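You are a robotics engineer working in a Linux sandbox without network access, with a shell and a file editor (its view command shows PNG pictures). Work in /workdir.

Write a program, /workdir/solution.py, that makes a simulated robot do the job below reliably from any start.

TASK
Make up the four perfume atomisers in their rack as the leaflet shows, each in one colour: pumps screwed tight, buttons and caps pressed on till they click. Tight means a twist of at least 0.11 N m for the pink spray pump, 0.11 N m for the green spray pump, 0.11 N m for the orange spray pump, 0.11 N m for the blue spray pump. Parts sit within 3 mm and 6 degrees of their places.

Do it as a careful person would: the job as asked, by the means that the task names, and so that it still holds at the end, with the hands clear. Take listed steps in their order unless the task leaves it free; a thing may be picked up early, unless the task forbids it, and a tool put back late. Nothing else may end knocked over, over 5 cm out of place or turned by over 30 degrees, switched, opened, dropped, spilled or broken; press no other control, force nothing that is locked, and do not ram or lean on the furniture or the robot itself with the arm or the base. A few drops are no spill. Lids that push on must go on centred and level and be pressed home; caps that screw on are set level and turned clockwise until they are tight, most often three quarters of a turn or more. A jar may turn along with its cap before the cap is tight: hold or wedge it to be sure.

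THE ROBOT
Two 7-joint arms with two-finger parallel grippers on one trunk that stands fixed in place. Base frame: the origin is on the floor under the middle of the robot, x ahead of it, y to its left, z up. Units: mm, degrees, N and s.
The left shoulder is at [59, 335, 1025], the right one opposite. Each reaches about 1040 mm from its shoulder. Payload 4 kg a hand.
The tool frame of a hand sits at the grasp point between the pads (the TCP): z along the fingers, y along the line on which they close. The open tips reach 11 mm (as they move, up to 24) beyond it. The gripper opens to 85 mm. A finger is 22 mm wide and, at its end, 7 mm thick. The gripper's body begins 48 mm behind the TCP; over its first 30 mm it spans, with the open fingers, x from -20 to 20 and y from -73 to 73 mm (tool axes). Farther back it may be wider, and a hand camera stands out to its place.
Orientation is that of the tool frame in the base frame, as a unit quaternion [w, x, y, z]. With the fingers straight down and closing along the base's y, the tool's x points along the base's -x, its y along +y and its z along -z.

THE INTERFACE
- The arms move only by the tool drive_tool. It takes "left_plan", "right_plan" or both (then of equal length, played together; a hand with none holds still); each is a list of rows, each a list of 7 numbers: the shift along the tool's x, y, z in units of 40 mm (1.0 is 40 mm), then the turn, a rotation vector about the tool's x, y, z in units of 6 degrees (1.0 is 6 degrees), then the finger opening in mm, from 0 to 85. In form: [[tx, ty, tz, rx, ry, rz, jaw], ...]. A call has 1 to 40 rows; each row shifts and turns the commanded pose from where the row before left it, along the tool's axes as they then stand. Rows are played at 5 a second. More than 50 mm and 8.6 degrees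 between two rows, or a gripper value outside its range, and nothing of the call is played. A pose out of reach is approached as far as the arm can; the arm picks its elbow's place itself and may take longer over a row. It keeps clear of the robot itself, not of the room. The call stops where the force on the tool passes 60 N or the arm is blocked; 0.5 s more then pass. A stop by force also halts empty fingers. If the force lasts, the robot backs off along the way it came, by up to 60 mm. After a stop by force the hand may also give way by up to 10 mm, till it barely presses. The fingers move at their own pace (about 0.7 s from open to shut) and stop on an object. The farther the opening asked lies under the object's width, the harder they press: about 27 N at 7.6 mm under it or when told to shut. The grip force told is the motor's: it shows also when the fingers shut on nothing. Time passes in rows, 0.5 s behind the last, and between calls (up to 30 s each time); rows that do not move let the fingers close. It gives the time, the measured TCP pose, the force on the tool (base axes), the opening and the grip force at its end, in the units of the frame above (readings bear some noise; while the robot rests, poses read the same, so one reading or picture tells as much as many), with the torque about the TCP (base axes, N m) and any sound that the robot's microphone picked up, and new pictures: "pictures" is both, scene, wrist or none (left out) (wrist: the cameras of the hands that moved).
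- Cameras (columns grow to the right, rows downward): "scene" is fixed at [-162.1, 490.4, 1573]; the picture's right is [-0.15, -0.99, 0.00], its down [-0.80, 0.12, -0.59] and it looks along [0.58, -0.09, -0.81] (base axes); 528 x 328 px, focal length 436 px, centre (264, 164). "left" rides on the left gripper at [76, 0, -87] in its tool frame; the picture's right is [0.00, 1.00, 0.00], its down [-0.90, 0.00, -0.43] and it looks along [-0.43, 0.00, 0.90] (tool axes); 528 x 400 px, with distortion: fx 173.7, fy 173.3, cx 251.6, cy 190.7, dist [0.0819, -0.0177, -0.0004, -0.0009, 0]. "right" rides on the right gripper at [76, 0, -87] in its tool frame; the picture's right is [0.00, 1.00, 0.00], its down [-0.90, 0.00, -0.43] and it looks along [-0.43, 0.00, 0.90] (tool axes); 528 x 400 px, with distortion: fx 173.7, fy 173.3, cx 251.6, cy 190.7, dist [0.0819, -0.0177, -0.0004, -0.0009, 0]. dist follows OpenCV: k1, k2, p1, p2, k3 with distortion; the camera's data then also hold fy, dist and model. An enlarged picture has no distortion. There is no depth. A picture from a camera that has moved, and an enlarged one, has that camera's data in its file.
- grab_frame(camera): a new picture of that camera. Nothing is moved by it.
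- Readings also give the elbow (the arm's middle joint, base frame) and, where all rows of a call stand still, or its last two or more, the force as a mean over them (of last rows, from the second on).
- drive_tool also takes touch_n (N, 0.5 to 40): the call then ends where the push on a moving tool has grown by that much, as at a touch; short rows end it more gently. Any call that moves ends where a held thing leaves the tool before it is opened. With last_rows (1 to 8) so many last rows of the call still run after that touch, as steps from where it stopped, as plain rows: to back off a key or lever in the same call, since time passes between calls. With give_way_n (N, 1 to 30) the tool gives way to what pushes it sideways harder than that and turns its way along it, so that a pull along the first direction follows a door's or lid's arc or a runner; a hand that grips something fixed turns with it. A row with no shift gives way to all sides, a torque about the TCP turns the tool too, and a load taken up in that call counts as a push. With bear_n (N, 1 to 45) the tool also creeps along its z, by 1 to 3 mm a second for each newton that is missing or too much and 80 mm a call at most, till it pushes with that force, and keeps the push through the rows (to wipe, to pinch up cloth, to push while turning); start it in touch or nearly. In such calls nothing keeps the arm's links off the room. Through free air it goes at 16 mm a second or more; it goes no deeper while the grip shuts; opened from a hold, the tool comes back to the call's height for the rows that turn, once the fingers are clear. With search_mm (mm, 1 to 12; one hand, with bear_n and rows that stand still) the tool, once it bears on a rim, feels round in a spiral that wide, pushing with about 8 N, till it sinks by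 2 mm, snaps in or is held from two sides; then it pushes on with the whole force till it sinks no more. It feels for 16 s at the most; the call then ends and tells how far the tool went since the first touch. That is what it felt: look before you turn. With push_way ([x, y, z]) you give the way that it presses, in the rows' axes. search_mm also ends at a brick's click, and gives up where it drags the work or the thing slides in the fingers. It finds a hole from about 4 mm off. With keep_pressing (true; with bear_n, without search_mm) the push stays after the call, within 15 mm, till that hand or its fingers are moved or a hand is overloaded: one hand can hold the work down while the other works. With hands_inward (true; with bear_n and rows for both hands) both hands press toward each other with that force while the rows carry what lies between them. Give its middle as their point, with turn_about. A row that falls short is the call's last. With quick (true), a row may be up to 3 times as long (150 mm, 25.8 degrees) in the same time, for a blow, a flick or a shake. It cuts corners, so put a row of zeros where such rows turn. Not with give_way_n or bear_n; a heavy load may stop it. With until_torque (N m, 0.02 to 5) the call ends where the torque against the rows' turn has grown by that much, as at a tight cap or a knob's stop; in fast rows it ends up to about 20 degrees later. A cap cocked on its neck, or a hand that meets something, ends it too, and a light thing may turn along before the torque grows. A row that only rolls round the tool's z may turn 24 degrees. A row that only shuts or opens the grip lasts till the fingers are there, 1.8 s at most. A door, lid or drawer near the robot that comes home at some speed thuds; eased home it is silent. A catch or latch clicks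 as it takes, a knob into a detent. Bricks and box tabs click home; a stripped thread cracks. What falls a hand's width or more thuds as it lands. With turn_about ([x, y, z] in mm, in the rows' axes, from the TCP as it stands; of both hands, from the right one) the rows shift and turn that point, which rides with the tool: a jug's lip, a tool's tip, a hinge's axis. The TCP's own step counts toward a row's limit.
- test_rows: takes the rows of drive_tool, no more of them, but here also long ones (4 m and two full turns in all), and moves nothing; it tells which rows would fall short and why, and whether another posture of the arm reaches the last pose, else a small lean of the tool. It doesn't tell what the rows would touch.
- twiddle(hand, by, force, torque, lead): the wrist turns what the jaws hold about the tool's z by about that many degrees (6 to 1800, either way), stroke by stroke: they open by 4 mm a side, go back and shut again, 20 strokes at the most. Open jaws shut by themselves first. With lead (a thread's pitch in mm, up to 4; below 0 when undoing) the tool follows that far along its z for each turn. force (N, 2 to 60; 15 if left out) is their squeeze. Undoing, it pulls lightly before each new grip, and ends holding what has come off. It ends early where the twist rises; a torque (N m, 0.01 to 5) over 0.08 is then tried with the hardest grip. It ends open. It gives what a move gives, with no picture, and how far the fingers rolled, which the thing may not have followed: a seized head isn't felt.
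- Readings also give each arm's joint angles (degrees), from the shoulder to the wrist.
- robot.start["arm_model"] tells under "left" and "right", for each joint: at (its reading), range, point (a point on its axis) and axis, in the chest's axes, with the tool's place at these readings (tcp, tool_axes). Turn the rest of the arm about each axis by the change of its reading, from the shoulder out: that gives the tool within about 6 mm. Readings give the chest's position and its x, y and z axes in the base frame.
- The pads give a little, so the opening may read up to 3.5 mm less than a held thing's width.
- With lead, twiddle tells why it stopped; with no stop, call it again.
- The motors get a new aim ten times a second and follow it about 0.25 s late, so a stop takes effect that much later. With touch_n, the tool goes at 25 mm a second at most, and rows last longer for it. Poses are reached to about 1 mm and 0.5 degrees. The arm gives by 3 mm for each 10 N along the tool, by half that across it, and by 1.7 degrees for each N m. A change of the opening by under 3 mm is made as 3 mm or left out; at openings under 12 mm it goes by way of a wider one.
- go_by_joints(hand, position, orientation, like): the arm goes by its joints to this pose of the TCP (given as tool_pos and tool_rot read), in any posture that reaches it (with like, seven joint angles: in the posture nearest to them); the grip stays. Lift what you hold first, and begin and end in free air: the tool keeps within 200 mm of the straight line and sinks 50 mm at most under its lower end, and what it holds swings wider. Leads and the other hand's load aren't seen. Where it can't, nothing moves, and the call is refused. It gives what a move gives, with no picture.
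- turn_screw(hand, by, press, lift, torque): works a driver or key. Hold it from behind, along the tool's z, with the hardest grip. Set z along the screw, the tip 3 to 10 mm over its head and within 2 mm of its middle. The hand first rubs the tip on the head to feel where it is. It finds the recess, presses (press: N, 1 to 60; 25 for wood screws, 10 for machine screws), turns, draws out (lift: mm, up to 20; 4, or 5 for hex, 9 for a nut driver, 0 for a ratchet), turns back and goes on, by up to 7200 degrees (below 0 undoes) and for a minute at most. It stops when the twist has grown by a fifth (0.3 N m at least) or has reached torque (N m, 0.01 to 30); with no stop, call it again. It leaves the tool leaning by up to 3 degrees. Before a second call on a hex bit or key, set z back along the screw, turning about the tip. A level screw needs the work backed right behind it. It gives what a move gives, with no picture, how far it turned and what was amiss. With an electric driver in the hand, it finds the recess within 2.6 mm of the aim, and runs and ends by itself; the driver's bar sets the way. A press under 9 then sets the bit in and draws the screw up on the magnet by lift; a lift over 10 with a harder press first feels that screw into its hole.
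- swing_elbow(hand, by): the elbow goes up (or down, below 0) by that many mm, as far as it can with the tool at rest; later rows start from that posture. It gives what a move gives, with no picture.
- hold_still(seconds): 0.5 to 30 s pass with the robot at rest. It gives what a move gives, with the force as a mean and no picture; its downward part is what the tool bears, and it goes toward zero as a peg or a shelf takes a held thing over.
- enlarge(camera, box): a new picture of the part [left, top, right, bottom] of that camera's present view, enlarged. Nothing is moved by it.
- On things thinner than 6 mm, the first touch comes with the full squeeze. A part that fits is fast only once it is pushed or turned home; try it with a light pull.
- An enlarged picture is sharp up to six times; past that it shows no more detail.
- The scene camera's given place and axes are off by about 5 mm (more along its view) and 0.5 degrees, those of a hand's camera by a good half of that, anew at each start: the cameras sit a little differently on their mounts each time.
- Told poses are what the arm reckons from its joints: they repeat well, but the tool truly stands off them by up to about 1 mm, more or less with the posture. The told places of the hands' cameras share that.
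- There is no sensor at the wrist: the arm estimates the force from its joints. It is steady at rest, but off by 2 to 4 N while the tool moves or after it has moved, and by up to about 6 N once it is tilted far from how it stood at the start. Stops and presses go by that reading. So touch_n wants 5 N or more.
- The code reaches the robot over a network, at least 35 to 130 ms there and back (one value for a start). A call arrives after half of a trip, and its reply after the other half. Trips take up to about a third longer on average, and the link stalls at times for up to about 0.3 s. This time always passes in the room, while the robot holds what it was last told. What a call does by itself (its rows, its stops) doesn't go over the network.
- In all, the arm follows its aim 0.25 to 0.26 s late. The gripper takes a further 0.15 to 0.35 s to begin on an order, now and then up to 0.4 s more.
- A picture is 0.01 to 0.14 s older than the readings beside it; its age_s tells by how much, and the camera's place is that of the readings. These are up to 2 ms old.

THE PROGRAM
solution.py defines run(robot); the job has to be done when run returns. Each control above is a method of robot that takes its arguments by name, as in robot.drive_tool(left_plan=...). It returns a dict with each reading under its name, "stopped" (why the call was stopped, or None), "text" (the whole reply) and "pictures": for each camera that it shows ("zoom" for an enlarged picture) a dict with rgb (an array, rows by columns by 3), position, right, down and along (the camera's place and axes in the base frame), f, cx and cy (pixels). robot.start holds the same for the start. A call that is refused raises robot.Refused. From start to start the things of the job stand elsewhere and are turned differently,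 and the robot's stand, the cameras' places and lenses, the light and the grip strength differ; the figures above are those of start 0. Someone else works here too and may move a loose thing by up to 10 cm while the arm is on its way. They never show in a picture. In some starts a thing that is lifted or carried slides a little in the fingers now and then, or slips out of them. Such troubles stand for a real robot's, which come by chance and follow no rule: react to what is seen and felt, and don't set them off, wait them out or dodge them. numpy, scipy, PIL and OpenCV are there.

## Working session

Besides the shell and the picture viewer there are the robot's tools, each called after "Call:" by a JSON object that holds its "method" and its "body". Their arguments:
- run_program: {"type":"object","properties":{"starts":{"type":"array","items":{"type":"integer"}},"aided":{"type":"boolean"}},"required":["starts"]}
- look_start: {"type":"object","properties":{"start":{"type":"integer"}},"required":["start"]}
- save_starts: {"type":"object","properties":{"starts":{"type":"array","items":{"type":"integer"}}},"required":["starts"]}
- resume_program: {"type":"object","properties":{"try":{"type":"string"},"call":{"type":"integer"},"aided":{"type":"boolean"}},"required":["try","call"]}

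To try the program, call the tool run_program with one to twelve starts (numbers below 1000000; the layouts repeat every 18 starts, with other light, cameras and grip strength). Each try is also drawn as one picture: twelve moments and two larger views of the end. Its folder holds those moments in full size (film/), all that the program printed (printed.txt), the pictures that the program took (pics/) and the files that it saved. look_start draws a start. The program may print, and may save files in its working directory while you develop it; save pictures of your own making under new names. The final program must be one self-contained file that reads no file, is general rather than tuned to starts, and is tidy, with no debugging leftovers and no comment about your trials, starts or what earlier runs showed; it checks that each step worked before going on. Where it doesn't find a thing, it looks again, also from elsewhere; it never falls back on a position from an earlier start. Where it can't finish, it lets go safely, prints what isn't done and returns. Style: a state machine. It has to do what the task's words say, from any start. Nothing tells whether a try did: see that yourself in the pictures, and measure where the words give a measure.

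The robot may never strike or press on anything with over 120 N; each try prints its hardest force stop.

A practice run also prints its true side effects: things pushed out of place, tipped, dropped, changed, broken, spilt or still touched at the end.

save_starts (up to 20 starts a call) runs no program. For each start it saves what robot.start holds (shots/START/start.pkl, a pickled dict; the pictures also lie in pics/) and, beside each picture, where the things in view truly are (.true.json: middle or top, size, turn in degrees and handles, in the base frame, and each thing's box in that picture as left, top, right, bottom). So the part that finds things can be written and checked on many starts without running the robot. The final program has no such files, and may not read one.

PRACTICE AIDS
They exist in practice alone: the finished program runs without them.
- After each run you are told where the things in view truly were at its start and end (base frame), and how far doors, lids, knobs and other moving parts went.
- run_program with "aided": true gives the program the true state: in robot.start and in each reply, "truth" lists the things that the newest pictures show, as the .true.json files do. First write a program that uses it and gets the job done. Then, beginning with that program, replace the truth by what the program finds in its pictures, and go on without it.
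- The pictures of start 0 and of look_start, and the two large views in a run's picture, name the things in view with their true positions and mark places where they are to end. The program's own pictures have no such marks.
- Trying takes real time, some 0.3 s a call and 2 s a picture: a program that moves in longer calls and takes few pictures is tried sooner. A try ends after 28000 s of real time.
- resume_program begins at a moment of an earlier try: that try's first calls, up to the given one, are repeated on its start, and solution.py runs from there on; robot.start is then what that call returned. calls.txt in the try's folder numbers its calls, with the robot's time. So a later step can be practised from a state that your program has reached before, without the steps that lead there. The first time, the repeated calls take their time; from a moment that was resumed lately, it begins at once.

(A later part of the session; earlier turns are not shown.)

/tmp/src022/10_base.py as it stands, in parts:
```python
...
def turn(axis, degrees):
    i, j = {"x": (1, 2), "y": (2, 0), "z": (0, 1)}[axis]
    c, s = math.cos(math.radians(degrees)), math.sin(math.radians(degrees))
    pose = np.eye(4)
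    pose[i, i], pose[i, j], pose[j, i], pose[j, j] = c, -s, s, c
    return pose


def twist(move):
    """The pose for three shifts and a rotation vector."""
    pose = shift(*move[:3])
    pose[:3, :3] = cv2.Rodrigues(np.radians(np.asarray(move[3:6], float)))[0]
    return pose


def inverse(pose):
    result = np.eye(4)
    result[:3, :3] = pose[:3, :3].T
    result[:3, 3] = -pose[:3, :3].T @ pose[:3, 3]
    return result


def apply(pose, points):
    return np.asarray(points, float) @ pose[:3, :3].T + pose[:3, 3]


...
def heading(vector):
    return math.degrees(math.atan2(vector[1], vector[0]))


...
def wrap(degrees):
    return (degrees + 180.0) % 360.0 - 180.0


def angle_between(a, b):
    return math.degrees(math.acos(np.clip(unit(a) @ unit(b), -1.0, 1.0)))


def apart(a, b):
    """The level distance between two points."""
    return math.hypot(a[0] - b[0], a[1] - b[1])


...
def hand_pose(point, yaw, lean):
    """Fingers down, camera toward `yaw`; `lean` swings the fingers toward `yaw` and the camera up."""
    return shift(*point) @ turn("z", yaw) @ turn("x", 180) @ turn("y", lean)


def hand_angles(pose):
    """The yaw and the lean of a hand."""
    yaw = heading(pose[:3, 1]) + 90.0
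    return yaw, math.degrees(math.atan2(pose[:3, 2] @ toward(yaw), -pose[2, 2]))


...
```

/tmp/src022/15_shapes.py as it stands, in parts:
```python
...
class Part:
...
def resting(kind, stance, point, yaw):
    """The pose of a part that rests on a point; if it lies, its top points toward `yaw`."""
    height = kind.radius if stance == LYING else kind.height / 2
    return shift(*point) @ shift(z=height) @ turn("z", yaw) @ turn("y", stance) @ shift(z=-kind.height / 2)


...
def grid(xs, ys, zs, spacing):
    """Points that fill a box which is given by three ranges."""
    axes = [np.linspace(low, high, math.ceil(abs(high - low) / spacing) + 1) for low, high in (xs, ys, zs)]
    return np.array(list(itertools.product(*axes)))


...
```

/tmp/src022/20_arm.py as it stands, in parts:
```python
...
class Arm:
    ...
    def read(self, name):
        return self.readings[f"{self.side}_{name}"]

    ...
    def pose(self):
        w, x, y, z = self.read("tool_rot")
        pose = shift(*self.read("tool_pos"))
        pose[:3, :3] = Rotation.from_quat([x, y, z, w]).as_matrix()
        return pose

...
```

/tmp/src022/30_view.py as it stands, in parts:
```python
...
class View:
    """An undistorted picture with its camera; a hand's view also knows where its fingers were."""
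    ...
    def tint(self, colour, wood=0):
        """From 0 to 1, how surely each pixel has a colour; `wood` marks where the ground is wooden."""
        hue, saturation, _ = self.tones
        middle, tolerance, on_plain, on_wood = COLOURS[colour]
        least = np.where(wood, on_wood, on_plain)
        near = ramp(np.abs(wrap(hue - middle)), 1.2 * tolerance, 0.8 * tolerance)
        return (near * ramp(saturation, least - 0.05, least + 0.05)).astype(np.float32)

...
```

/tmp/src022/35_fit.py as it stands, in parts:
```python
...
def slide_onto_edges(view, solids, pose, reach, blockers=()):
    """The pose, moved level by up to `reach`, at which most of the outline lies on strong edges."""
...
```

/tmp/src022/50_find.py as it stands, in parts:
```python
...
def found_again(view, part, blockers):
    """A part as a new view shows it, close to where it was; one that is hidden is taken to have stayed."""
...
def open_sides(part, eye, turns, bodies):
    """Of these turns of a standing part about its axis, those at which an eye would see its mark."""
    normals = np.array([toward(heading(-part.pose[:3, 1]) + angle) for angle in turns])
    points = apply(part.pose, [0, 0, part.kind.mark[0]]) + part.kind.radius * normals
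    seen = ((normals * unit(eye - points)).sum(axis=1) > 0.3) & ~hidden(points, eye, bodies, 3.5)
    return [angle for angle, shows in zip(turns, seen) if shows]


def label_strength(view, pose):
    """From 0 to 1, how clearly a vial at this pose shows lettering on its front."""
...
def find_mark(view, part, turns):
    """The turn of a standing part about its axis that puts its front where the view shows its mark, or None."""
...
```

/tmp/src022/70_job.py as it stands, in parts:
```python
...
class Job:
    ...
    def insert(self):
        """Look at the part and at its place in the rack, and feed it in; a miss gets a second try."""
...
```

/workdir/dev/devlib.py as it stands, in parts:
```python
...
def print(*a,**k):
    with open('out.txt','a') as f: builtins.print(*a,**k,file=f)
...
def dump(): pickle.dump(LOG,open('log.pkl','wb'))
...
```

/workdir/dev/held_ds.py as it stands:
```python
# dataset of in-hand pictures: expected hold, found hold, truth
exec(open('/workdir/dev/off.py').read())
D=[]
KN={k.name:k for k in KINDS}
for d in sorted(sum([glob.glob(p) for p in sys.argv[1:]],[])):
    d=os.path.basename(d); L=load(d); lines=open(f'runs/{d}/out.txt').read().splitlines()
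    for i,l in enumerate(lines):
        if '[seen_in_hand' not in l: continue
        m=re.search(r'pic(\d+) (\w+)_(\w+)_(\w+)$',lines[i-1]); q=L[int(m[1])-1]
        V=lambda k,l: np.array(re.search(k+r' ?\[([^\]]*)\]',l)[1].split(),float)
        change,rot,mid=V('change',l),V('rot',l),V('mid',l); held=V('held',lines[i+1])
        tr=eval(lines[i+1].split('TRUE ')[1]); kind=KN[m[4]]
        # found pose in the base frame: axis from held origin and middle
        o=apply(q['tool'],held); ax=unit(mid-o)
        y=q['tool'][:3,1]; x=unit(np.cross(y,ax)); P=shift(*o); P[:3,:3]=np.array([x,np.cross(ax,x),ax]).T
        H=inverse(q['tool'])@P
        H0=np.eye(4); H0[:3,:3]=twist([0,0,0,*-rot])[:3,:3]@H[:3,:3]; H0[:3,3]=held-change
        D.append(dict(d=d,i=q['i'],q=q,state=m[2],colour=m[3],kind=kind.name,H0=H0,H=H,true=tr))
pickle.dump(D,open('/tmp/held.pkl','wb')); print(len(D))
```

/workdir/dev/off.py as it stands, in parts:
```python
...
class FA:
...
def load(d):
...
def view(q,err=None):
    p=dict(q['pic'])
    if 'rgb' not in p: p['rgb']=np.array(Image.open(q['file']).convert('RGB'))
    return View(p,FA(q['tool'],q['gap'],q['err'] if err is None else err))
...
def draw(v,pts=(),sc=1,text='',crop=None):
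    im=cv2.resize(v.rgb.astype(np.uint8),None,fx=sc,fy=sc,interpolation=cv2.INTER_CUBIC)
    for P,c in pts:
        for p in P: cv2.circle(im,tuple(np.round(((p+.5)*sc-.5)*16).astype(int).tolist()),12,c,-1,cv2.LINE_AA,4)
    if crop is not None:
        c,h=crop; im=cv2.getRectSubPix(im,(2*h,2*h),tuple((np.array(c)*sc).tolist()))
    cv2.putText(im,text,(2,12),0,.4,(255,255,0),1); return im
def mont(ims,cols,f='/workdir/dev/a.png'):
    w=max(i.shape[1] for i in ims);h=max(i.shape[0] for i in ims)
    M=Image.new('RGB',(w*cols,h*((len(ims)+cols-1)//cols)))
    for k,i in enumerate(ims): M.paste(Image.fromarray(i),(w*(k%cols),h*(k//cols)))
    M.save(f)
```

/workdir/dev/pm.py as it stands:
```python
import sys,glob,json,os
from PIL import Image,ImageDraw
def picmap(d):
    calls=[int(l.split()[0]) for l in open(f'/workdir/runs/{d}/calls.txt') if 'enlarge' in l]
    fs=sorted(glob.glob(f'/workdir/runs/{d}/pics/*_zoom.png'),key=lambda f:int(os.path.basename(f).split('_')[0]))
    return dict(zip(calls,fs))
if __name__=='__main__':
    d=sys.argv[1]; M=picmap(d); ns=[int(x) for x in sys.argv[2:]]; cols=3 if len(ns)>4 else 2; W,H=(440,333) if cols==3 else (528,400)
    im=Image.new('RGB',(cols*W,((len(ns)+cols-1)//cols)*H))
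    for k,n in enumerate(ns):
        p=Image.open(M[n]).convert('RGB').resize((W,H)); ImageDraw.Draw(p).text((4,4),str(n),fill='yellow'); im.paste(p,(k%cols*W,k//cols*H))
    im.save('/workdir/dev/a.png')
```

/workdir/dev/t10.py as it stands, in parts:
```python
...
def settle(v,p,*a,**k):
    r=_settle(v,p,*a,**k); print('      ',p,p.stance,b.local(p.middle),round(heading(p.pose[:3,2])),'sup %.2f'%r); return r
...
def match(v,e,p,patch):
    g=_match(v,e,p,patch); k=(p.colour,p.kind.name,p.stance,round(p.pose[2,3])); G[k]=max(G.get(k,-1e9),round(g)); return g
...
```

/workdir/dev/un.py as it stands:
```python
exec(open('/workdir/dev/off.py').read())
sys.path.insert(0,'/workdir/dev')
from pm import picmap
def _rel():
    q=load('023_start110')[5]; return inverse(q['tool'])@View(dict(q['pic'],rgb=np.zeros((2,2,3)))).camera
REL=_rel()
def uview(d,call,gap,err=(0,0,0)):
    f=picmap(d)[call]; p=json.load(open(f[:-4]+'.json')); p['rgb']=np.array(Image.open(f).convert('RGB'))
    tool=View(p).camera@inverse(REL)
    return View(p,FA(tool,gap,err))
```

```bash
cd /workdir && sed -i "s/lines=open(f'runs\/{d}\/out.txt').read().splitlines()/lines=[l for l in open(f'runs\/{d}\/out.txt').read().splitlines() if '[fit<' not in l]/" dev/held_ds.py && python3 dev/held_ds.py 'runs/016_*' 'runs/018_*' 'runs/021_*' 'runs/023_*'; cat > dev/t12.py <<'EOF'
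exec(open('/workdir/dev/off.py').read())
D=[e for e in pickle.load(open('/tmp/held.pkl','rb')) if e['kind']=='vial' and e['d'] not in('021_start24','018_start21')]
from multiprocessing import Pool
def one(e):
    kind=VIAL; v=view(e['q']); held=e['H0']
    frame = hand_pose(apply(v.tool, [0, 0, PINCH]), hand_angles(v.tool)[0], 0.0)
    def best_fit(drops, tilts):
        spread = [1.5, 0.5, 3.0 * any(drops), 0.0, 6.0 * any(tilts), 0.5]
        starts = [frame @ twist([0, 0, drop, 0, tilt, 0]) @ inverse(frame) @ v.tool @ held for drop, tilt in itertools.product(drops, tilts)]
        return max((fit(v, kind.shown, start, frame, spread, (3.0, 2.0, 1.2, 0.7, 0.5)) for start in starts), key=lambda f: f[1])
    fits = [best_fit([0], [0]), best_fit([0, 4, 8,12,16,20], [0]), best_fit([0, 5, 10,15,20], [0, -12, 12, -24, 24])]
    M=lambda p: apply(p,[0,0,kind.height/2])
    m0=M(v.tool@held); t=np.array(e['true'][0],float)
    return dict(d=e['d'],i=e['i'],state=e['state'],lean=hand_angles(v.tool)[1],sup=[f[1] for f in fits],dz=[M(f[0])[2]-m0[2] for f in fits],tilt=[angle_between(f[0][:3,2],(v.tool@held)[:3,2]) for f in fits],
      lat=[apart(M(f[0]),t) for f in fits],lat0=apart(m0,t),tdz=t[2]-m0[2],ttilt=e['true'][2]-angle_between((v.tool@held)[:3,2],UP))
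with Pool(2) as p: r=p.map(one,D)
pickle.dump(r,open('/tmp/heldstat.pkl','wb'))
for x in r:
    if max(x['sup'])-x['sup'][0]>0.15 or x['sup'][0]<0.5 or x['tdz']<-1.5 or abs(x['ttilt'])>4:
        print('  ',x['d'][2:],x['i'],x['state'][:3],'ln%.0f'%x['lean'],'sup',np.round(x['sup'],2),'dz',np.round(x['dz'][1:],1),'tilt %.0f'%x['tilt'][2],'| true dz %.1f tilt %.0f'%(x['tdz'],x['ttilt']),'lat %.1f'%x['lat0'],np.round(x['lat'],1))
ins=[x for x in r if x['state']=='insert']
print(len(ins),[np.percentile([x['lat'][k] for x in ins],[50,90,100]).round(1) for k in range(3)],np.percentile([x['lat0'] for x in ins],[50,90,100]).round(1),'dz err',np.percentile([x['dz'][1]-x['tdz'] for x in ins],[0,5,50,95,100]).round(1))
EOF
time python3 dev/t12.py | cut -c1-170
```

```text
599
   6_start11 16 ins ln10 sup [0.48 0.8  0.8 ] dz [-7.3 -5. ] tilt 2 | true dz -3.3 tilt 2 lat 1.4 [0.4 0.9 0.6]
   6_start11 23 ins ln20 sup [0.58 0.77 0.91] dz [-2. -2.] tilt 1 | true dz 1.0 tilt -0 lat 0.9 [0.2 1.  0.8]
   6_start12 18 set ln30 sup [0.43 0.68 0.81] dz [3.6 5.7] tilt 12 | true dz 7.2 tilt -12 lat 1.5 [2.8 1.1 1.1]
   6_start12 22 set ln55 sup [0.44 0.61 0.53] dz [ 1.7 -0.6] tilt 1 | true dz 1.5 tilt -0 lat 1.3 [1.4 1.3 1.4]
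   6_start12 36 set ln20 sup [0.54 0.84 0.85] dz [-2.3 -2.9] tilt 0 | true dz -0.5 tilt -0 lat 0.9 [0.9 0.6 0.6]
   6_start12 42 ins ln10 sup [0.67 0.77 0.82] dz [-1.3 -1.7] tilt 0 | true dz -0.0 tilt 1 lat 0.2 [0.7 1.1 1.3]
   6_start17 38 set ln20 sup [0.41 0.54 0.65] dz [ 1.2 -1.8] tilt 7 | true dz 1.4 tilt -0 lat 0.5 [1.3 1.1 2. ]
   6_start17 42 set ln-40 sup [0.42 0.79 0.77] dz [-0.7 -0.7] tilt 0 | true dz -0.3 tilt 1 lat 0.8 [1.3 2.  1.9]
   6_start4 30 set ln20 sup [0.61 0.67 0.82] dz [-1.  -1.4] tilt 1 | true dz 0.8 tilt 1 lat 0.8 [1.3 1.6 1.6]
   6_start4 35 ins ln20 sup [0.55 0.73 0.87] dz [-2.  -2.2] tilt 1 | true dz -0.4 tilt -0 lat 0.6 [0.5 1.  0.8]
   6_start4 42 ins ln20 sup [0.59 0.81 0.91] dz [-2. -2.] tilt 0 | true dz -0.2 tilt -0 lat 1.1 [1.1 1.3 1.2]
   6_start6 23 ins ln10 sup [0.57 0.7  0.74] dz [-3.  -2.8] tilt 0 | true dz -1.4 tilt -0 lat 2.0 [2.4 2.6 2.6]
   6_start6 37 ins ln10 sup [0.5  0.8  0.78] dz [-2.6 -2.5] tilt 0 | true dz 1.1 tilt -0 lat 1.5 [1.3 2.3 2.3]
   6_start7 31 ins ln20 sup [0.32 0.87 0.88] dz [-6.  -5.4] tilt 0 | true dz -2.9 tilt 1 lat 0.7 [0.5 0.8 0.7]
   8_start18 22 ins ln10 sup [0.64 0.87 0.85] dz [-1.8 -2.2] tilt 0 | true dz 0.3 tilt -0 lat 1.2 [0.4 1.2 1.3]
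   8_start18 32 ins ln10 sup [0.59 0.8  0.8 ] dz [-1.9 -1.9] tilt 0 | true dz 0.3 tilt -0 lat 0.7 [0.5 0.9 0.9]
   8_start19 24 rec ln30 sup [0.28 0.71 0.82] dz [-20.  -20.8] tilt 2 | true dz -19.5 tilt 1 lat 1.8 [1.6 0.7 0.3]
   8_start20 17 ins ln10 sup [0.43 0.77 0.8 ] dz [-4.8 -5.5] tilt 0 | true dz -2.3 tilt -0 lat 1.5 [0.8 1.7 1.9]
   8_start20 24 ins ln20 sup [0.59 0.81 0.92] dz [-1.5 -2.1] tilt 1 | true dz 1.0 tilt -0 lat 1.1 [1.2 1.2 1.2]
   8_start20 39 ins ln30 sup [0.58 0.83 0.92] dz [-2.1 -2.6] tilt 2 | true dz 0.0 tilt -0 lat 1.0 [0.6 0.3 0.7]
   8_start20 47 set ln10 sup [0.58 0.78 0.75] dz [-1.9 -2.8] tilt 1 | true dz 0.8 tilt -0 lat 0.8 [0.8 0.2 0.4]
   8_start23 24 ins ln10 sup [0.6  0.77 0.79] dz [-1.7 -1.8] tilt 0 | true dz -0.2 tilt -0 lat 0.7 [0.4 0.2 0.2]
   8_start23 32 ins ln10 sup [0.61 0.82 0.84] dz [-2.3 -2. ] tilt 0 | true dz -0.1 tilt -0 lat 0.5 [0.4 0.6 0.5]
   8_start23 39 ins ln10 sup [0.56 0.8  0.82] dz [-1.6 -1.9] tilt 0 | true dz -0.2 tilt -0 lat 1.0 [0.7 0.5 0.5]
   8_start29 41 ins ln10 sup [0.57 0.74 0.75] dz [-2.3 -2.4] tilt 0 | true dz 0.3 tilt -0 lat 0.3 [0.4 1.1 1. ]
   8_start31 23 ins ln10 sup [0.76 0.84 0.93] dz [-1.1 -0.6] tilt 0 | true dz -0.2 tilt -0 lat 0.9 [0.7 0.6 0.6]
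   8_start31 35 set ln55 sup [0.51 0.57 0.74] dz [-1.3 -1.1] tilt 1 | true dz 0.3 tilt -0 lat 1.0 [0.2 0.4 0.1]
   8_start31 41 ins ln10 sup [0.59 0.8  0.8 ] dz [-1.7 -1.4] tilt 0 | true dz 0.9 tilt -0 lat 0.4 [0.3 1.  0.9]
   8_start31 49 ins ln30 sup [0.72 0.74 0.96] dz [-0.6 -0.7] tilt 2 | true dz 0.2 tilt -0 lat 0.2 [0.6 0.5 0.9]
   8_start33 34 ins ln20 sup [0.74 0.73 0.9 ] dz [-0.5 -0.6] tilt 1 | true dz 0.6 tilt -0 lat 0.6 [0.3 0.4 0.3]
   8_start33 46 ins ln10 sup [0.66 0.8  0.81] dz [-0.8 -0.6] tilt 0 | true dz 0.7 tilt -0 lat 0.6 [0.5 0.7 0.7]
   8_start33 54 ins ln20 sup [0.46 0.67 0.88] dz [-3.4 -3.4] tilt 1 | true dz -1.3 tilt -0 lat 0.3 [1.6 2.  2. ]
   8_start34 16 ins ln30 sup [0.64 0.94 0.94] dz [1.7 2. ] tilt 0 | true dz 1.5 tilt 1 lat 0.5 [0.8 0.9 1. ]
   8_start34 27 ins ln30 sup [0.69 0.69 0.86] dz [-0.8 -0.8] tilt 2 | true dz 1.7 tilt -0 lat 0.6 [0.5 0.6 1.3]
   8_start35 45 set ln-40 sup [0.59 0.79 0.78] dz [0.5 0.6] tilt 1 | true dz 0.8 tilt -0 lat 1.1 [2.4 1.8 1.6]
   1_start22 16 ins ln30 sup [0.74 0.87 0.94] dz [-1.4 -0.9] tilt 1 | true dz 0.6 tilt -0 lat 0.6 [0.6 0.6 0.7]
   1_start26 32 set ln20 sup [0.68 0.7  0.85] dz [-1.2 -0.1] tilt 1 | true dz 1.1 tilt -0 lat 0.6 [2.1 1.8 1.9]
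   1_start26 38 ins ln10 sup [0.62 0.75 0.77] dz [-1.7 -1.7] tilt 0 | true dz 0.1 tilt -0 lat 0.5 [0.6 1.2 1.1]
   1_start28 31 ins ln10 sup [0.48 0.79 0.81] dz [-2.  -2.2] tilt 0 | true dz -0.5 tilt -0 lat 0.9 [0.1 0.9 1. ]
   1_start28 38 ins ln10 sup [0.66 0.82 0.82] dz [-1.6 -1.5] tilt 0 | true dz 0.2 tilt -0 lat 0.7 [0.8 1.  1. ]
   1_start30 15 set ln55 sup [0.5  0.66 0.57] dz [ 1. -1.] tilt 1 | true dz 1.7 tilt -0 lat 1.2 [0.6 0.4 0.8]
   1_start30 27 set ln30 sup [0.6  0.9  0.94] dz [-2.7 -2.4] tilt 2 | true dz 0.3 tilt -0 lat 0.4 [0.2 0.5 1.2]
   1_start45 36 ins ln10 sup [0.4  0.79 0.8 ] dz [-3.3 -3.3] tilt 0 | true dz -2.0 tilt -0 lat 0.3 [1.  0.3 0.3]
   1_start47 17 ins ln10 sup [0.64 0.76 0.84] dz [-1.6 -2.3] tilt 1 | true dz 0.3 tilt -0 lat 1.1 [0.2 0.7 0.8]
   1_start47 24 ins ln20 sup [0.68 0.82 0.9 ] dz [-1.  -2.2] tilt 1 | true dz 0.2 tilt -0 lat 0.7 [0.8 0.7 0.8]
   1_start47 44 ins ln10 sup [0.57 0.79 0.8 ] dz [-1.6 -2.1] tilt 1 | true dz 0.3 tilt -0 lat 1.1 [0.2 0.6 0.7]
   1_start50 18 ins ln30 sup [0.47 0.81 0.94] dz [-2.8 -3.2] tilt 1 | true dz -2.5 tilt -0 lat 0.4 [0.8 0.7 0.8]
   1_start50 34 ins ln30 sup [0.58 0.78 0.87] dz [-7.7 -4.7] tilt 2 | true dz -3.2 tilt 1 lat 0.5 [0.7 1.8 2.3]
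   1_start50 41 ins ln30 sup [0.71 0.76 0.9 ] dz [-2.1 -1.2] tilt 1 | true dz 0.3 tilt -0 lat 0.3 [1.5 1.8 2. ]
   1_start51 17 ins ln10 sup [0.56 0.75 0.79] dz [-1.3 -2.1] tilt 1 | true dz 0.2 tilt -0 lat 0.1 [0.3 0.5 0.7]
   1_start51 25 ins ln10 sup [0.54 0.8  0.81] dz [-2.3 -2.8] tilt 0 | true dz -0.3 tilt -0 lat 1.2 [0.9 0.4 0.5]
   1_start51 32 ins ln20 sup [0.65 0.83 0.94] dz [-1.7 -2.1] tilt 1 | true dz -0.6 tilt -0 lat 0.2 [0.2 0.6 0.6]
   1_start52 17 ins ln30 sup [0.36 0.95 0.94] dz [-3.9 -3.3] tilt 0 | true dz -1.9 tilt 1 lat 1.0 [0.9 0.8 0.7]
   1_start52 28 ins ln30 sup [0.71 0.79 0.87] dz [-2.  -2.4] tilt 2 | true dz 1.0 tilt -0 lat 1.1 [1.1 1.  0.8]
   1_start52 35 ins ln30 sup [0.58 0.78 0.94] dz [-2.  -3.2] tilt 2 | true dz -0.0 tilt -0 lat 1.8 [1.5 1.2 1.1]
   3_start107 33 ins ln10 sup [0.39 0.66 0.76] dz [-3.6 -3.9] tilt 1 | true dz -3.4 tilt -0 lat 0.3 [2.  0.9 0.9]
   3_start107 39 set ln20 sup [0.53 0.62 0.73] dz [-0.2 -3.9] tilt 8 | true dz 0.6 tilt 0 lat 1.6 [1.4 1.3 1. ]
   3_start107 43 set ln-40 sup [0.36 0.64 0.78] dz [-0.4 -1. ] tilt 2 | true dz 0.2 tilt -0 lat 0.6 [1.  1.3 2.1]
   3_start108 23 ins ln10 sup [0.64 0.8  0.8 ] dz [-2.1 -2.1] tilt 0 | true dz -0.4 tilt -0 lat 0.2 [0.4 0.9 0.8]
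   3_start108 33 ins ln10 sup [0.35 0.78 0.8 ] dz [-4.1 -4.7] tilt 0 | true dz -3.0 tilt -0 lat 0.5 [1.9 0.3 0.2]
   3_start109 39 set ln10 sup [0.36 0.89 0.89] dz [-4.  -4.3] tilt 0 | true dz -2.5 tilt -0 lat 1.3 [1.6 0.1 0. ]
   3_start110 24 ins ln20 sup [0.63 0.92 0.92] dz [-2. -2.] tilt 0 | true dz -0.6 tilt -0 lat 1.5 [1.6 1.7 1.7]
   3_start110 32 ins ln30 sup [0.54 0.83 0.94] dz [-2.  -3.2] tilt 3 | true dz -0.7 tilt 1 lat 0.6 [0.8 1.1 2. ]
   3_start110 44 ins ln40 sup [0.59 0.83 0.87] dz [-3.4 -3.1] tilt 3 | true dz -2.8 tilt 1 lat 1.4 [1.1 1.2 1.3]
140 [array([0.8, 1.6, 3.1]), array([1. , 1.7, 2.9]), array([1. , 1.9, 2.9])] [0.7 1.5 3.1] dz err [-4.5 -3.  -1.5 -0.1  0.2]
real	0m26.745s
user	0m52.240s
sys	0m0.352s
```

```bash
cd /workdir && grep enlarge runs/022_start109/calls.txt | awk '$1>95 && $1<165 {printf "%s ",$1}'; echo; python3 dev/pm.py 022_start109 $(grep enlarge runs/022_start109/calls.txt | awk '$1>98 && $1<140 {print $1}' | head -12)
```

```text
98 101 102 104 106 112 118 119 121 124 130 131 139 141 148 149 151 153 155 161 162 
```

View /workdir/dev/a.png

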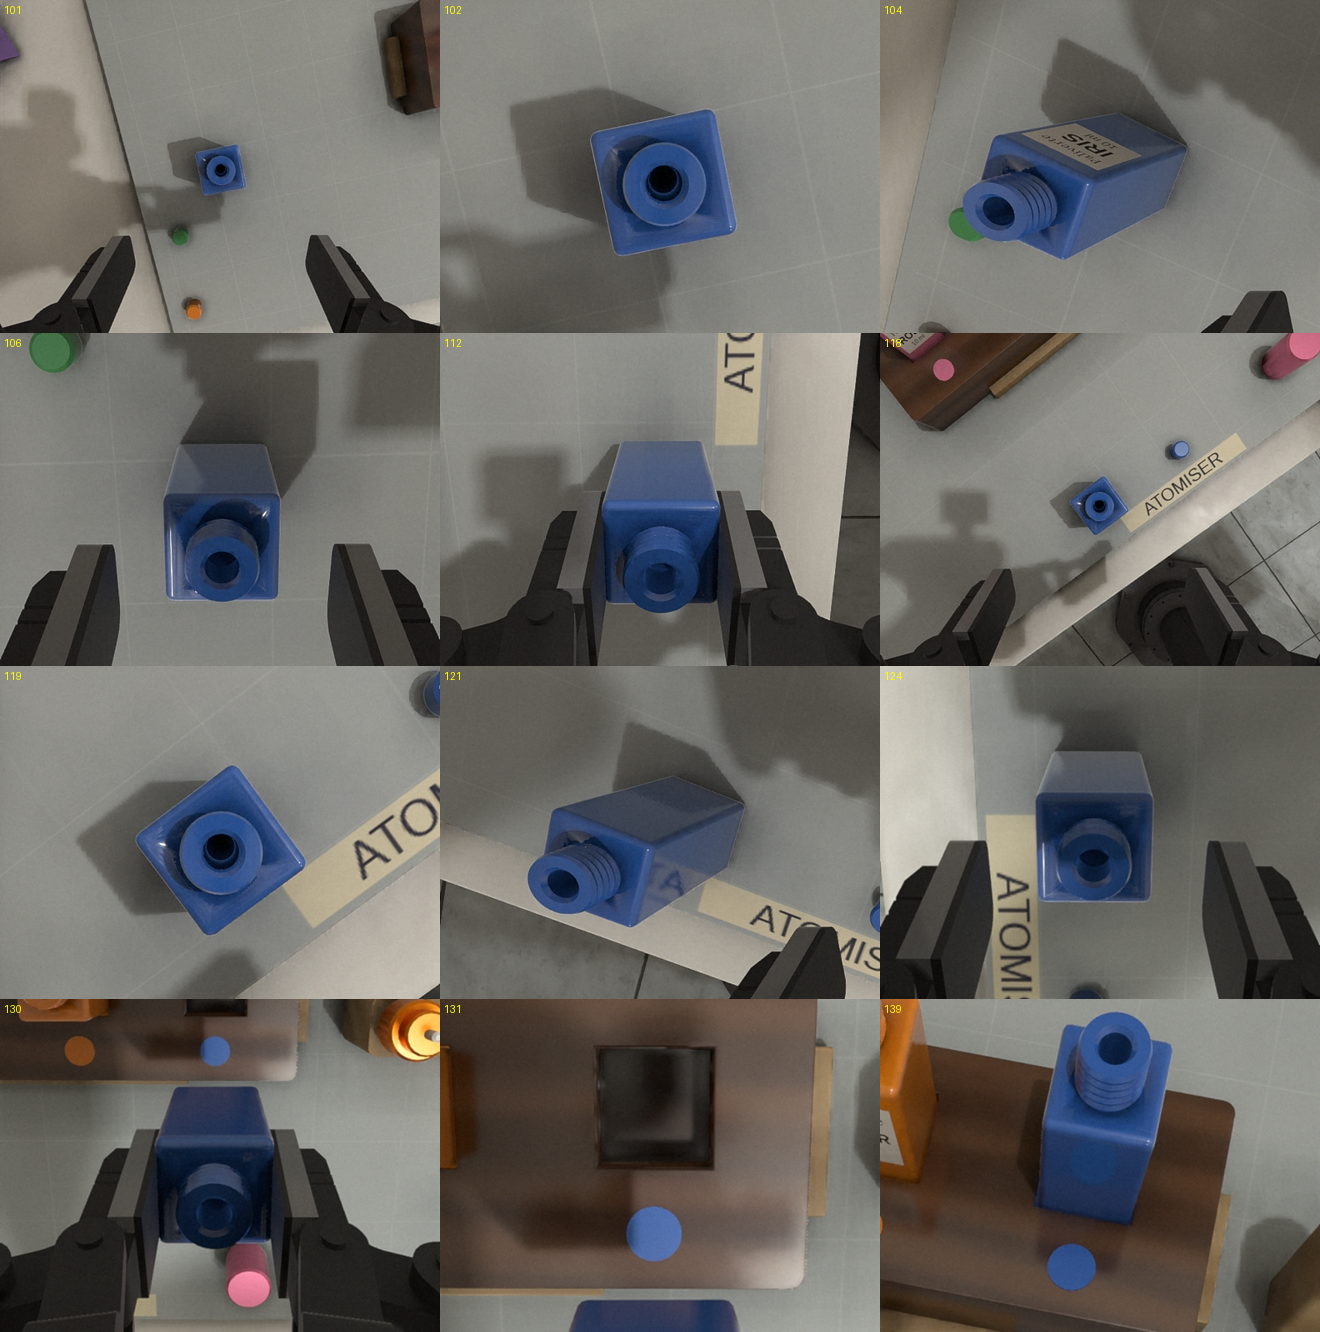

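View /workdir/runs/022_start108/film.png

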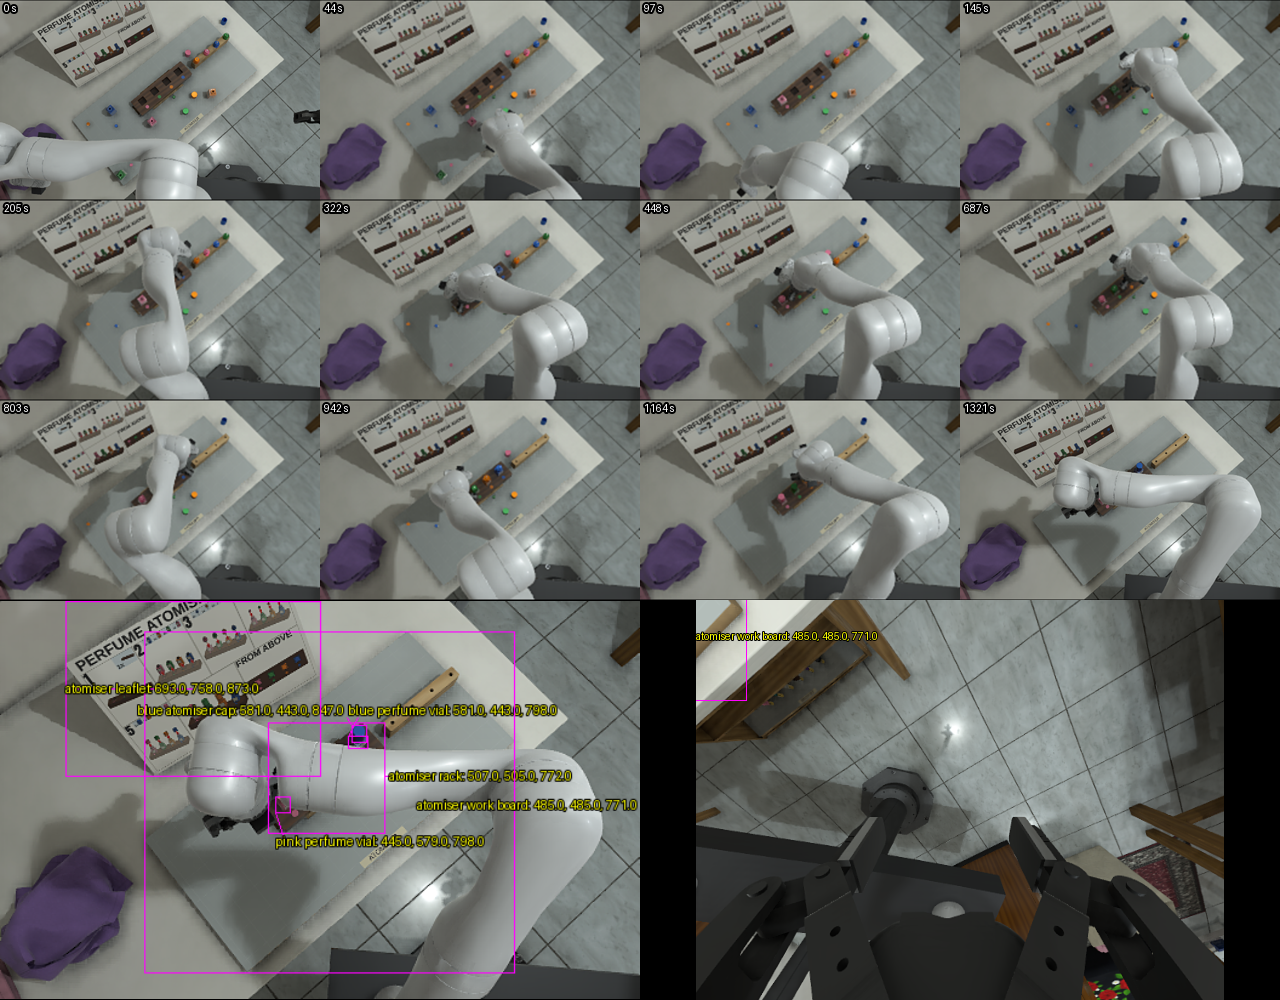

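```bash
cd /workdir && cat > dev/t13.py <<'EOF'
exec(open('/workdir/dev/un.py').read())
from multiprocessing import Pool
def meas(v,pose,colour):
    z, half = VIAL.mark
    face = apply(pose,grid((-half, half), (-VIAL.radius,) * 2, (z - half, z + half), 0.5))
    return label_strength(v,pose), float(v.at(v.tint(colour),face).mean())
def one(d):
    out=[]; L=load(os.path.basename(d))
    for q in L:
        m=re.match(r'(face|check)_(\w+)_vial',q['tag'])
        if not m: continue
        t=next((t for t in q['truth'] or [] if t['name']==m[2]+' perfume vial'),None)
        if t is None or t['tilt']>3: continue
        v=view(q); p=Part(m[2],VIAL,resting(VIAL,0,[*t['centre'][:2],t['centre'][2]-30],t['yaw']))
        p.pose=slide_onto_edges(v,VIAL.coloured,p.pose,4.5); settle(v,p)
        for a in open_sides(p,v.eye,[0,90,180,270],[]):
            out.append((d[5:],q['i'],m[1],m[2],a,*meas(v,p.pose@turn('z',a),m[2])))
    return out
with Pool(2) as p: R=sum(p.map(one,sorted(glob.glob('runs/01[68]_*')+glob.glob('runs/02[13]_*'))),[])
for c in COLOURS:
    A=np.array([r[5:] for r in R if r[3]==c and r[4]==0]); B=np.array([r[5:] for r in R if r[3]==c and r[4]!=0])
    print(c,len(A),'label ink',np.percentile(A[:,0],[0,5,50]),'tint',np.percentile(A[:,1],[50,90,95,100]),'| blank',len(B),'ink',np.percentile(B[:,0],[50,95,100]),'tint',np.percentile(B[:,1],[0,5,50]))
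for r in R:
    if r[4]==0 and (r[5]<0.7 or r[6]>0.35) or r[4]!=0 and r[5]>0.25: print(r[:5],'%.2f %.2f'%r[5:])
EOF
python3 dev/t13.py | cut -c1-200 | head -50; python3 dev/pm.py 022_start108 $(grep enlarge runs/022_start108/calls.txt | awk '{print $1}' | tail -19 | awk 'NR%6==1')
```

```text
pink 70 label ink [0.96 1.   1.  ] tint [0. 0. 0. 0.] | blank 76 ink [0.   0.06 0.16] tint [0.97 1.   1.  ]
green 74 label ink [0.88 1.   1.  ] tint [0.   0.   0.   0.03] | blank 74 ink [0.   0.07 0.17] tint [0.64 0.82 1.  ]
orange 74 label ink [0.83 1.   1.  ] tint [0.   0.   0.01 0.58] | blank 88 ink [0.   0.09 0.4 ] tint [0.78 0.97 1.  ]
blue 78 label ink [0.93 1.   1.  ] tint [0. 0. 0. 0.] | blank 82 ink [0.   0.11 0.75] tint [0.92 0.99 1.  ]
('018_start33', 32, 'face', 'orange', 270) 0.28 1.00
('018_start33', 44, 'face', 'blue', 90) 0.75 0.98
('021_start24', 39, 'check', 'orange', 0) 1.00 0.58
('021_start51', 30, 'face', 'orange', 270) 0.34 1.00
('021_start51', 43, 'face', 'blue', 90) 0.74 0.99
('023_start107', 30, 'face', 'orange', 90) 0.40 1.00
```

View /workdir/dev/a.png

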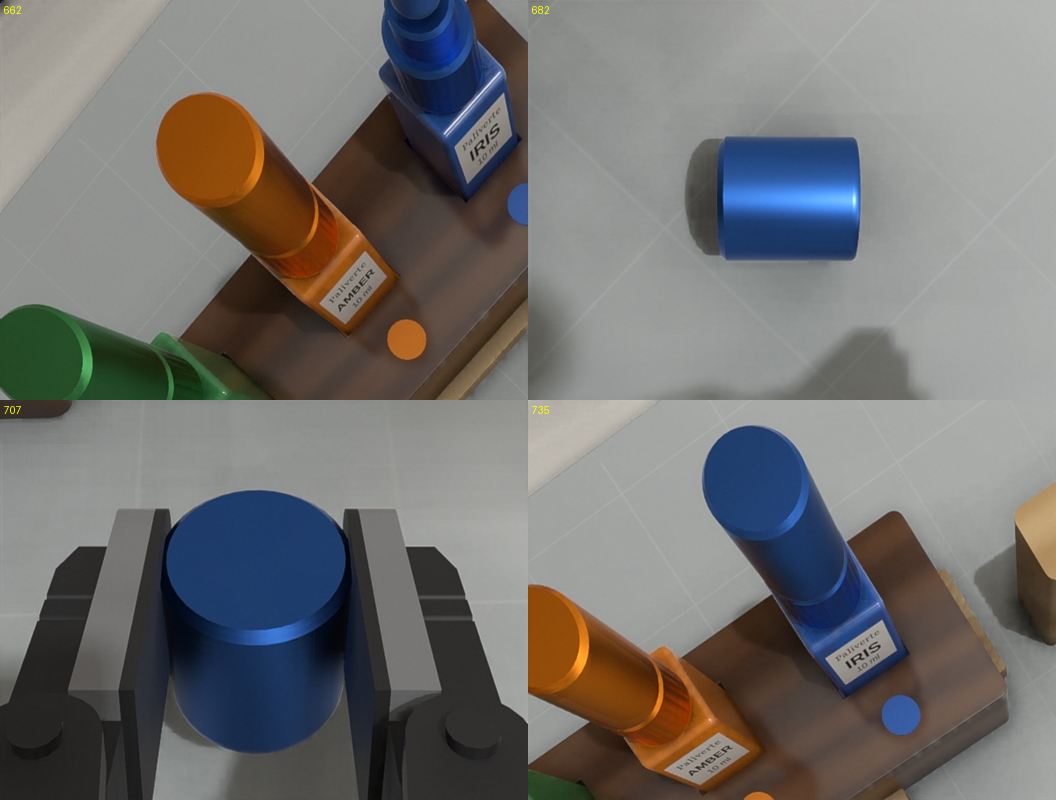

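```bash
cd /workdir && awk '$1>505 && $1<625' runs/022_start108/calls.txt | awk '{printf "%s:%s%s ",$1,$2,substr($4,1,1)}'; echo; python3 dev/pm.py 022_start108 $(grep enlarge runs/022_start108/calls.txt | awk '$1>555 && $1<592 {print $1}' | head -12)
```

```text
506:951.5d 507:951.5e 508:954.5d 509:954.5e 510:954.9e 511:957.8d 512:957.9e 513:960.1d 514:960.1e 515:965.5d 516:965.5e 517:966.4d 518:968.0d 519:969.1d 520:970.3d 521:972.7d 522:972.8e 523:972.8e 524:975.1d 525:975.8d 526:976.6d 527:978.1d 528:980.3d 529:981.9d 530:983.1d 531:984.1h 532:984.9d 533:988.1d 534:988.2e 535:991.7d 536:991.8e 537:992.1e 538:995.4d 539:995.5e 540:999.4d 541:999.4e 542:1004.3d 543:1004.3e 544:1005.2d 545:1006.8d 546:1008.0d 547:1009.1d 548:1014.4d 549:1014.5e 550:1014.5e 551:1016.6d 552:1017.3d 553:1018.1d 554:1019.7d 555:1021.8d 556:1023.9d 557:1025.0d 558:1026.1h 559:1026.9d 560:1030.0d 561:1030.1e 562:1033.5d 563:1033.6e 564:1033.7e 565:1037.1d 566:1037.2e 567:1041.4d 568:1041.5e 569:1043.7d 570:1043.7e 571:1048.6d 572:1048.7e 573:1049.6d 574:1051.1d 575:1052.3d 576:1053.5d 577:1057.7d 578:1057.8e 579:1057.8e 580:1060.1d 581:1060.8d 582:1061.6d 583:1063.2d 584:1065.3d 585:1066.9d 586:1068.1d 587:1069.1h 588:1069.9d 589:1073.1d 590:1073.1e 591:1076.2d 592:1076.3e 593:1076.6e 594:1082.0d 595:1082.0e 596:1083.0d 597:1084.9d 598:1086.3d 599:1087.4d 600:1091.7d 601:1091.7e 602:1091.8e 603:1094.0d 604:1095.4d 605:1096.2d 606:1096.9d 607:1098.5d 608:1100.7d 609:1102.2d 610:1103.4d 611:1104.5h 612:1105.2d 613:1109.0d 614:1109.1e 615:1112.3d 616:1112.3e 617:1112.8e 618:1116.8d 619:1116.9e 620:1117.8d 621:1119.8d 622:1121.1d 623:1122.3d 624:1124.9d 
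```

View /workdir/dev/a.png

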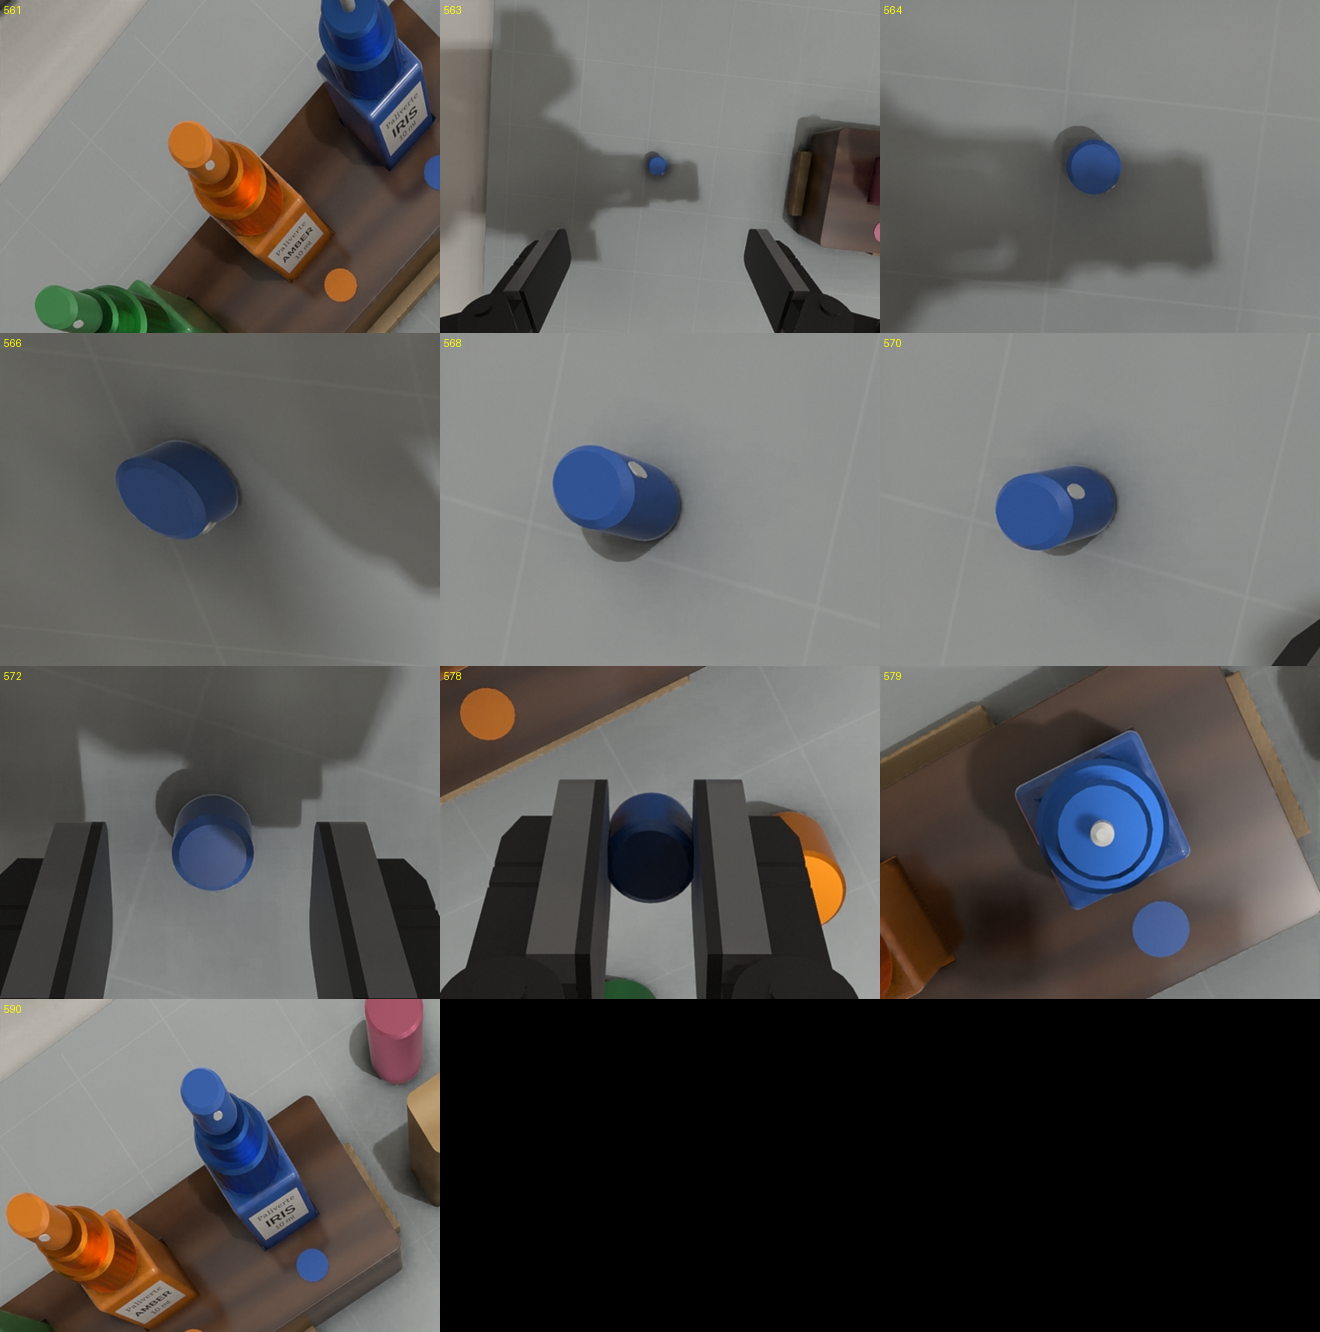

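```bash
cd /workdir && cat dev/btnyaw.py | head -30; cat > dev/t14.py <<'EOF'
exec(open('/workdir/dev/off.py').read())
sys.path.insert(0,'/workdir/dev')
from pm import picmap
q=next(q for q in load('023_start108') if q['side']=='left'); REL=inverse(q['tool'])@View(dict(q['pic'],rgb=np.zeros((2,2,3)))).camera
def uview(d,call,gap,err=(0,0,0)):
    f=picmap(d)[call]; p=json.load(open(f[:-4]+'.json')); p['rgb']=np.array(Image.open(f).convert('RGB'))
    return View(p,FA(View(p).camera@inverse(REL),gap,err))
d='022_start108'; err=load('023_start108')[-1]['err']; print(err); ims=[]
p=Part('orange',BUTTON,resting(BUTTON,0,[336,793,758],70))
for c in (539,541,543):
    v=uview(d,c,85 if c<543 else 29,err); s=found_again(v,p,[]); sh=open_sides(s,v.eye,list(range(0,360,4)),[])
    print(c,s.middle,'tool',np.round(hand_angles(v.tool),1),'slant',round(wrap(heading(v.eye-s.middle)-(70-90))),'mark',find_mark(v,s,sh) if sh else None)
    ims.append(draw(v,[]))
v=uview(d,549,12.7,err); print(np.round(hand_angles(v.tool),1)); ims.append(draw(v,[]))
mont(ims,2)
EOF
python3 dev/t14.py
```

```text
import re,sys,glob
rows=[]
for pat in sys.argv[1:]:
  for d in sorted(glob.glob(pat)):
    L=open(d+'/out.txt').read().splitlines()
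    st=None; est=true=None; pick=None
    for l in L:
        m=re.match(r'== (\w+) (\w+) (\w+) t=',l)
        if m: st=m.groups()
        if not st or st[2]!='button': continue
        if l.startswith('   ->') and st[0]=='face':
            m=re.search(r'st(\S+) yaw(\S+) .*faced=(\w+) TRUE \(.*\], (\S+), (\S+)\)',l)
            est=true=None
            if m and m[1]=='0': est,true=float(m[2]),float(m[4])
        if '[plan<' in l:
            m=re.search(r'pick\[\s*(\S+)\s+(\S+?)\s*\] put\[\s*(\S+)\s+(\S+?)\s*\]',l); pick=[float(x) for x in m.groups()]
        if '[check_hold' in l and true is not None and pick:
            m=re.search(r'TRUE \(.*\], (\S+), (\S+)\)',l)
            w=lambda a:(a+180)%360-180
            rel0=w(true-pick[0]); rel1=w(float(m[1])-pick[2])
            rows.append((rel0%90,rel0,w(rel1-rel0),pick[1],d[5:],st[1])); true=None
for r in sorted(rows): print('%3.0f %5.0f  ch %4.0f lean %3.0f %s %s'%r)
[-2.17  1.26  5.12]
539 [335.89 792.73 763.5 ] tool [ 58.9 -15. ] slant 94 mark None
541 [336.44 792.49 763.5 ] tool [59.1 41.8] slant -24 mark -0.06277296690974121
543 [336.38 792.82 763.5 ] tool [132.8   9.9] slant 151 mark None
[17.8  9.9]
```

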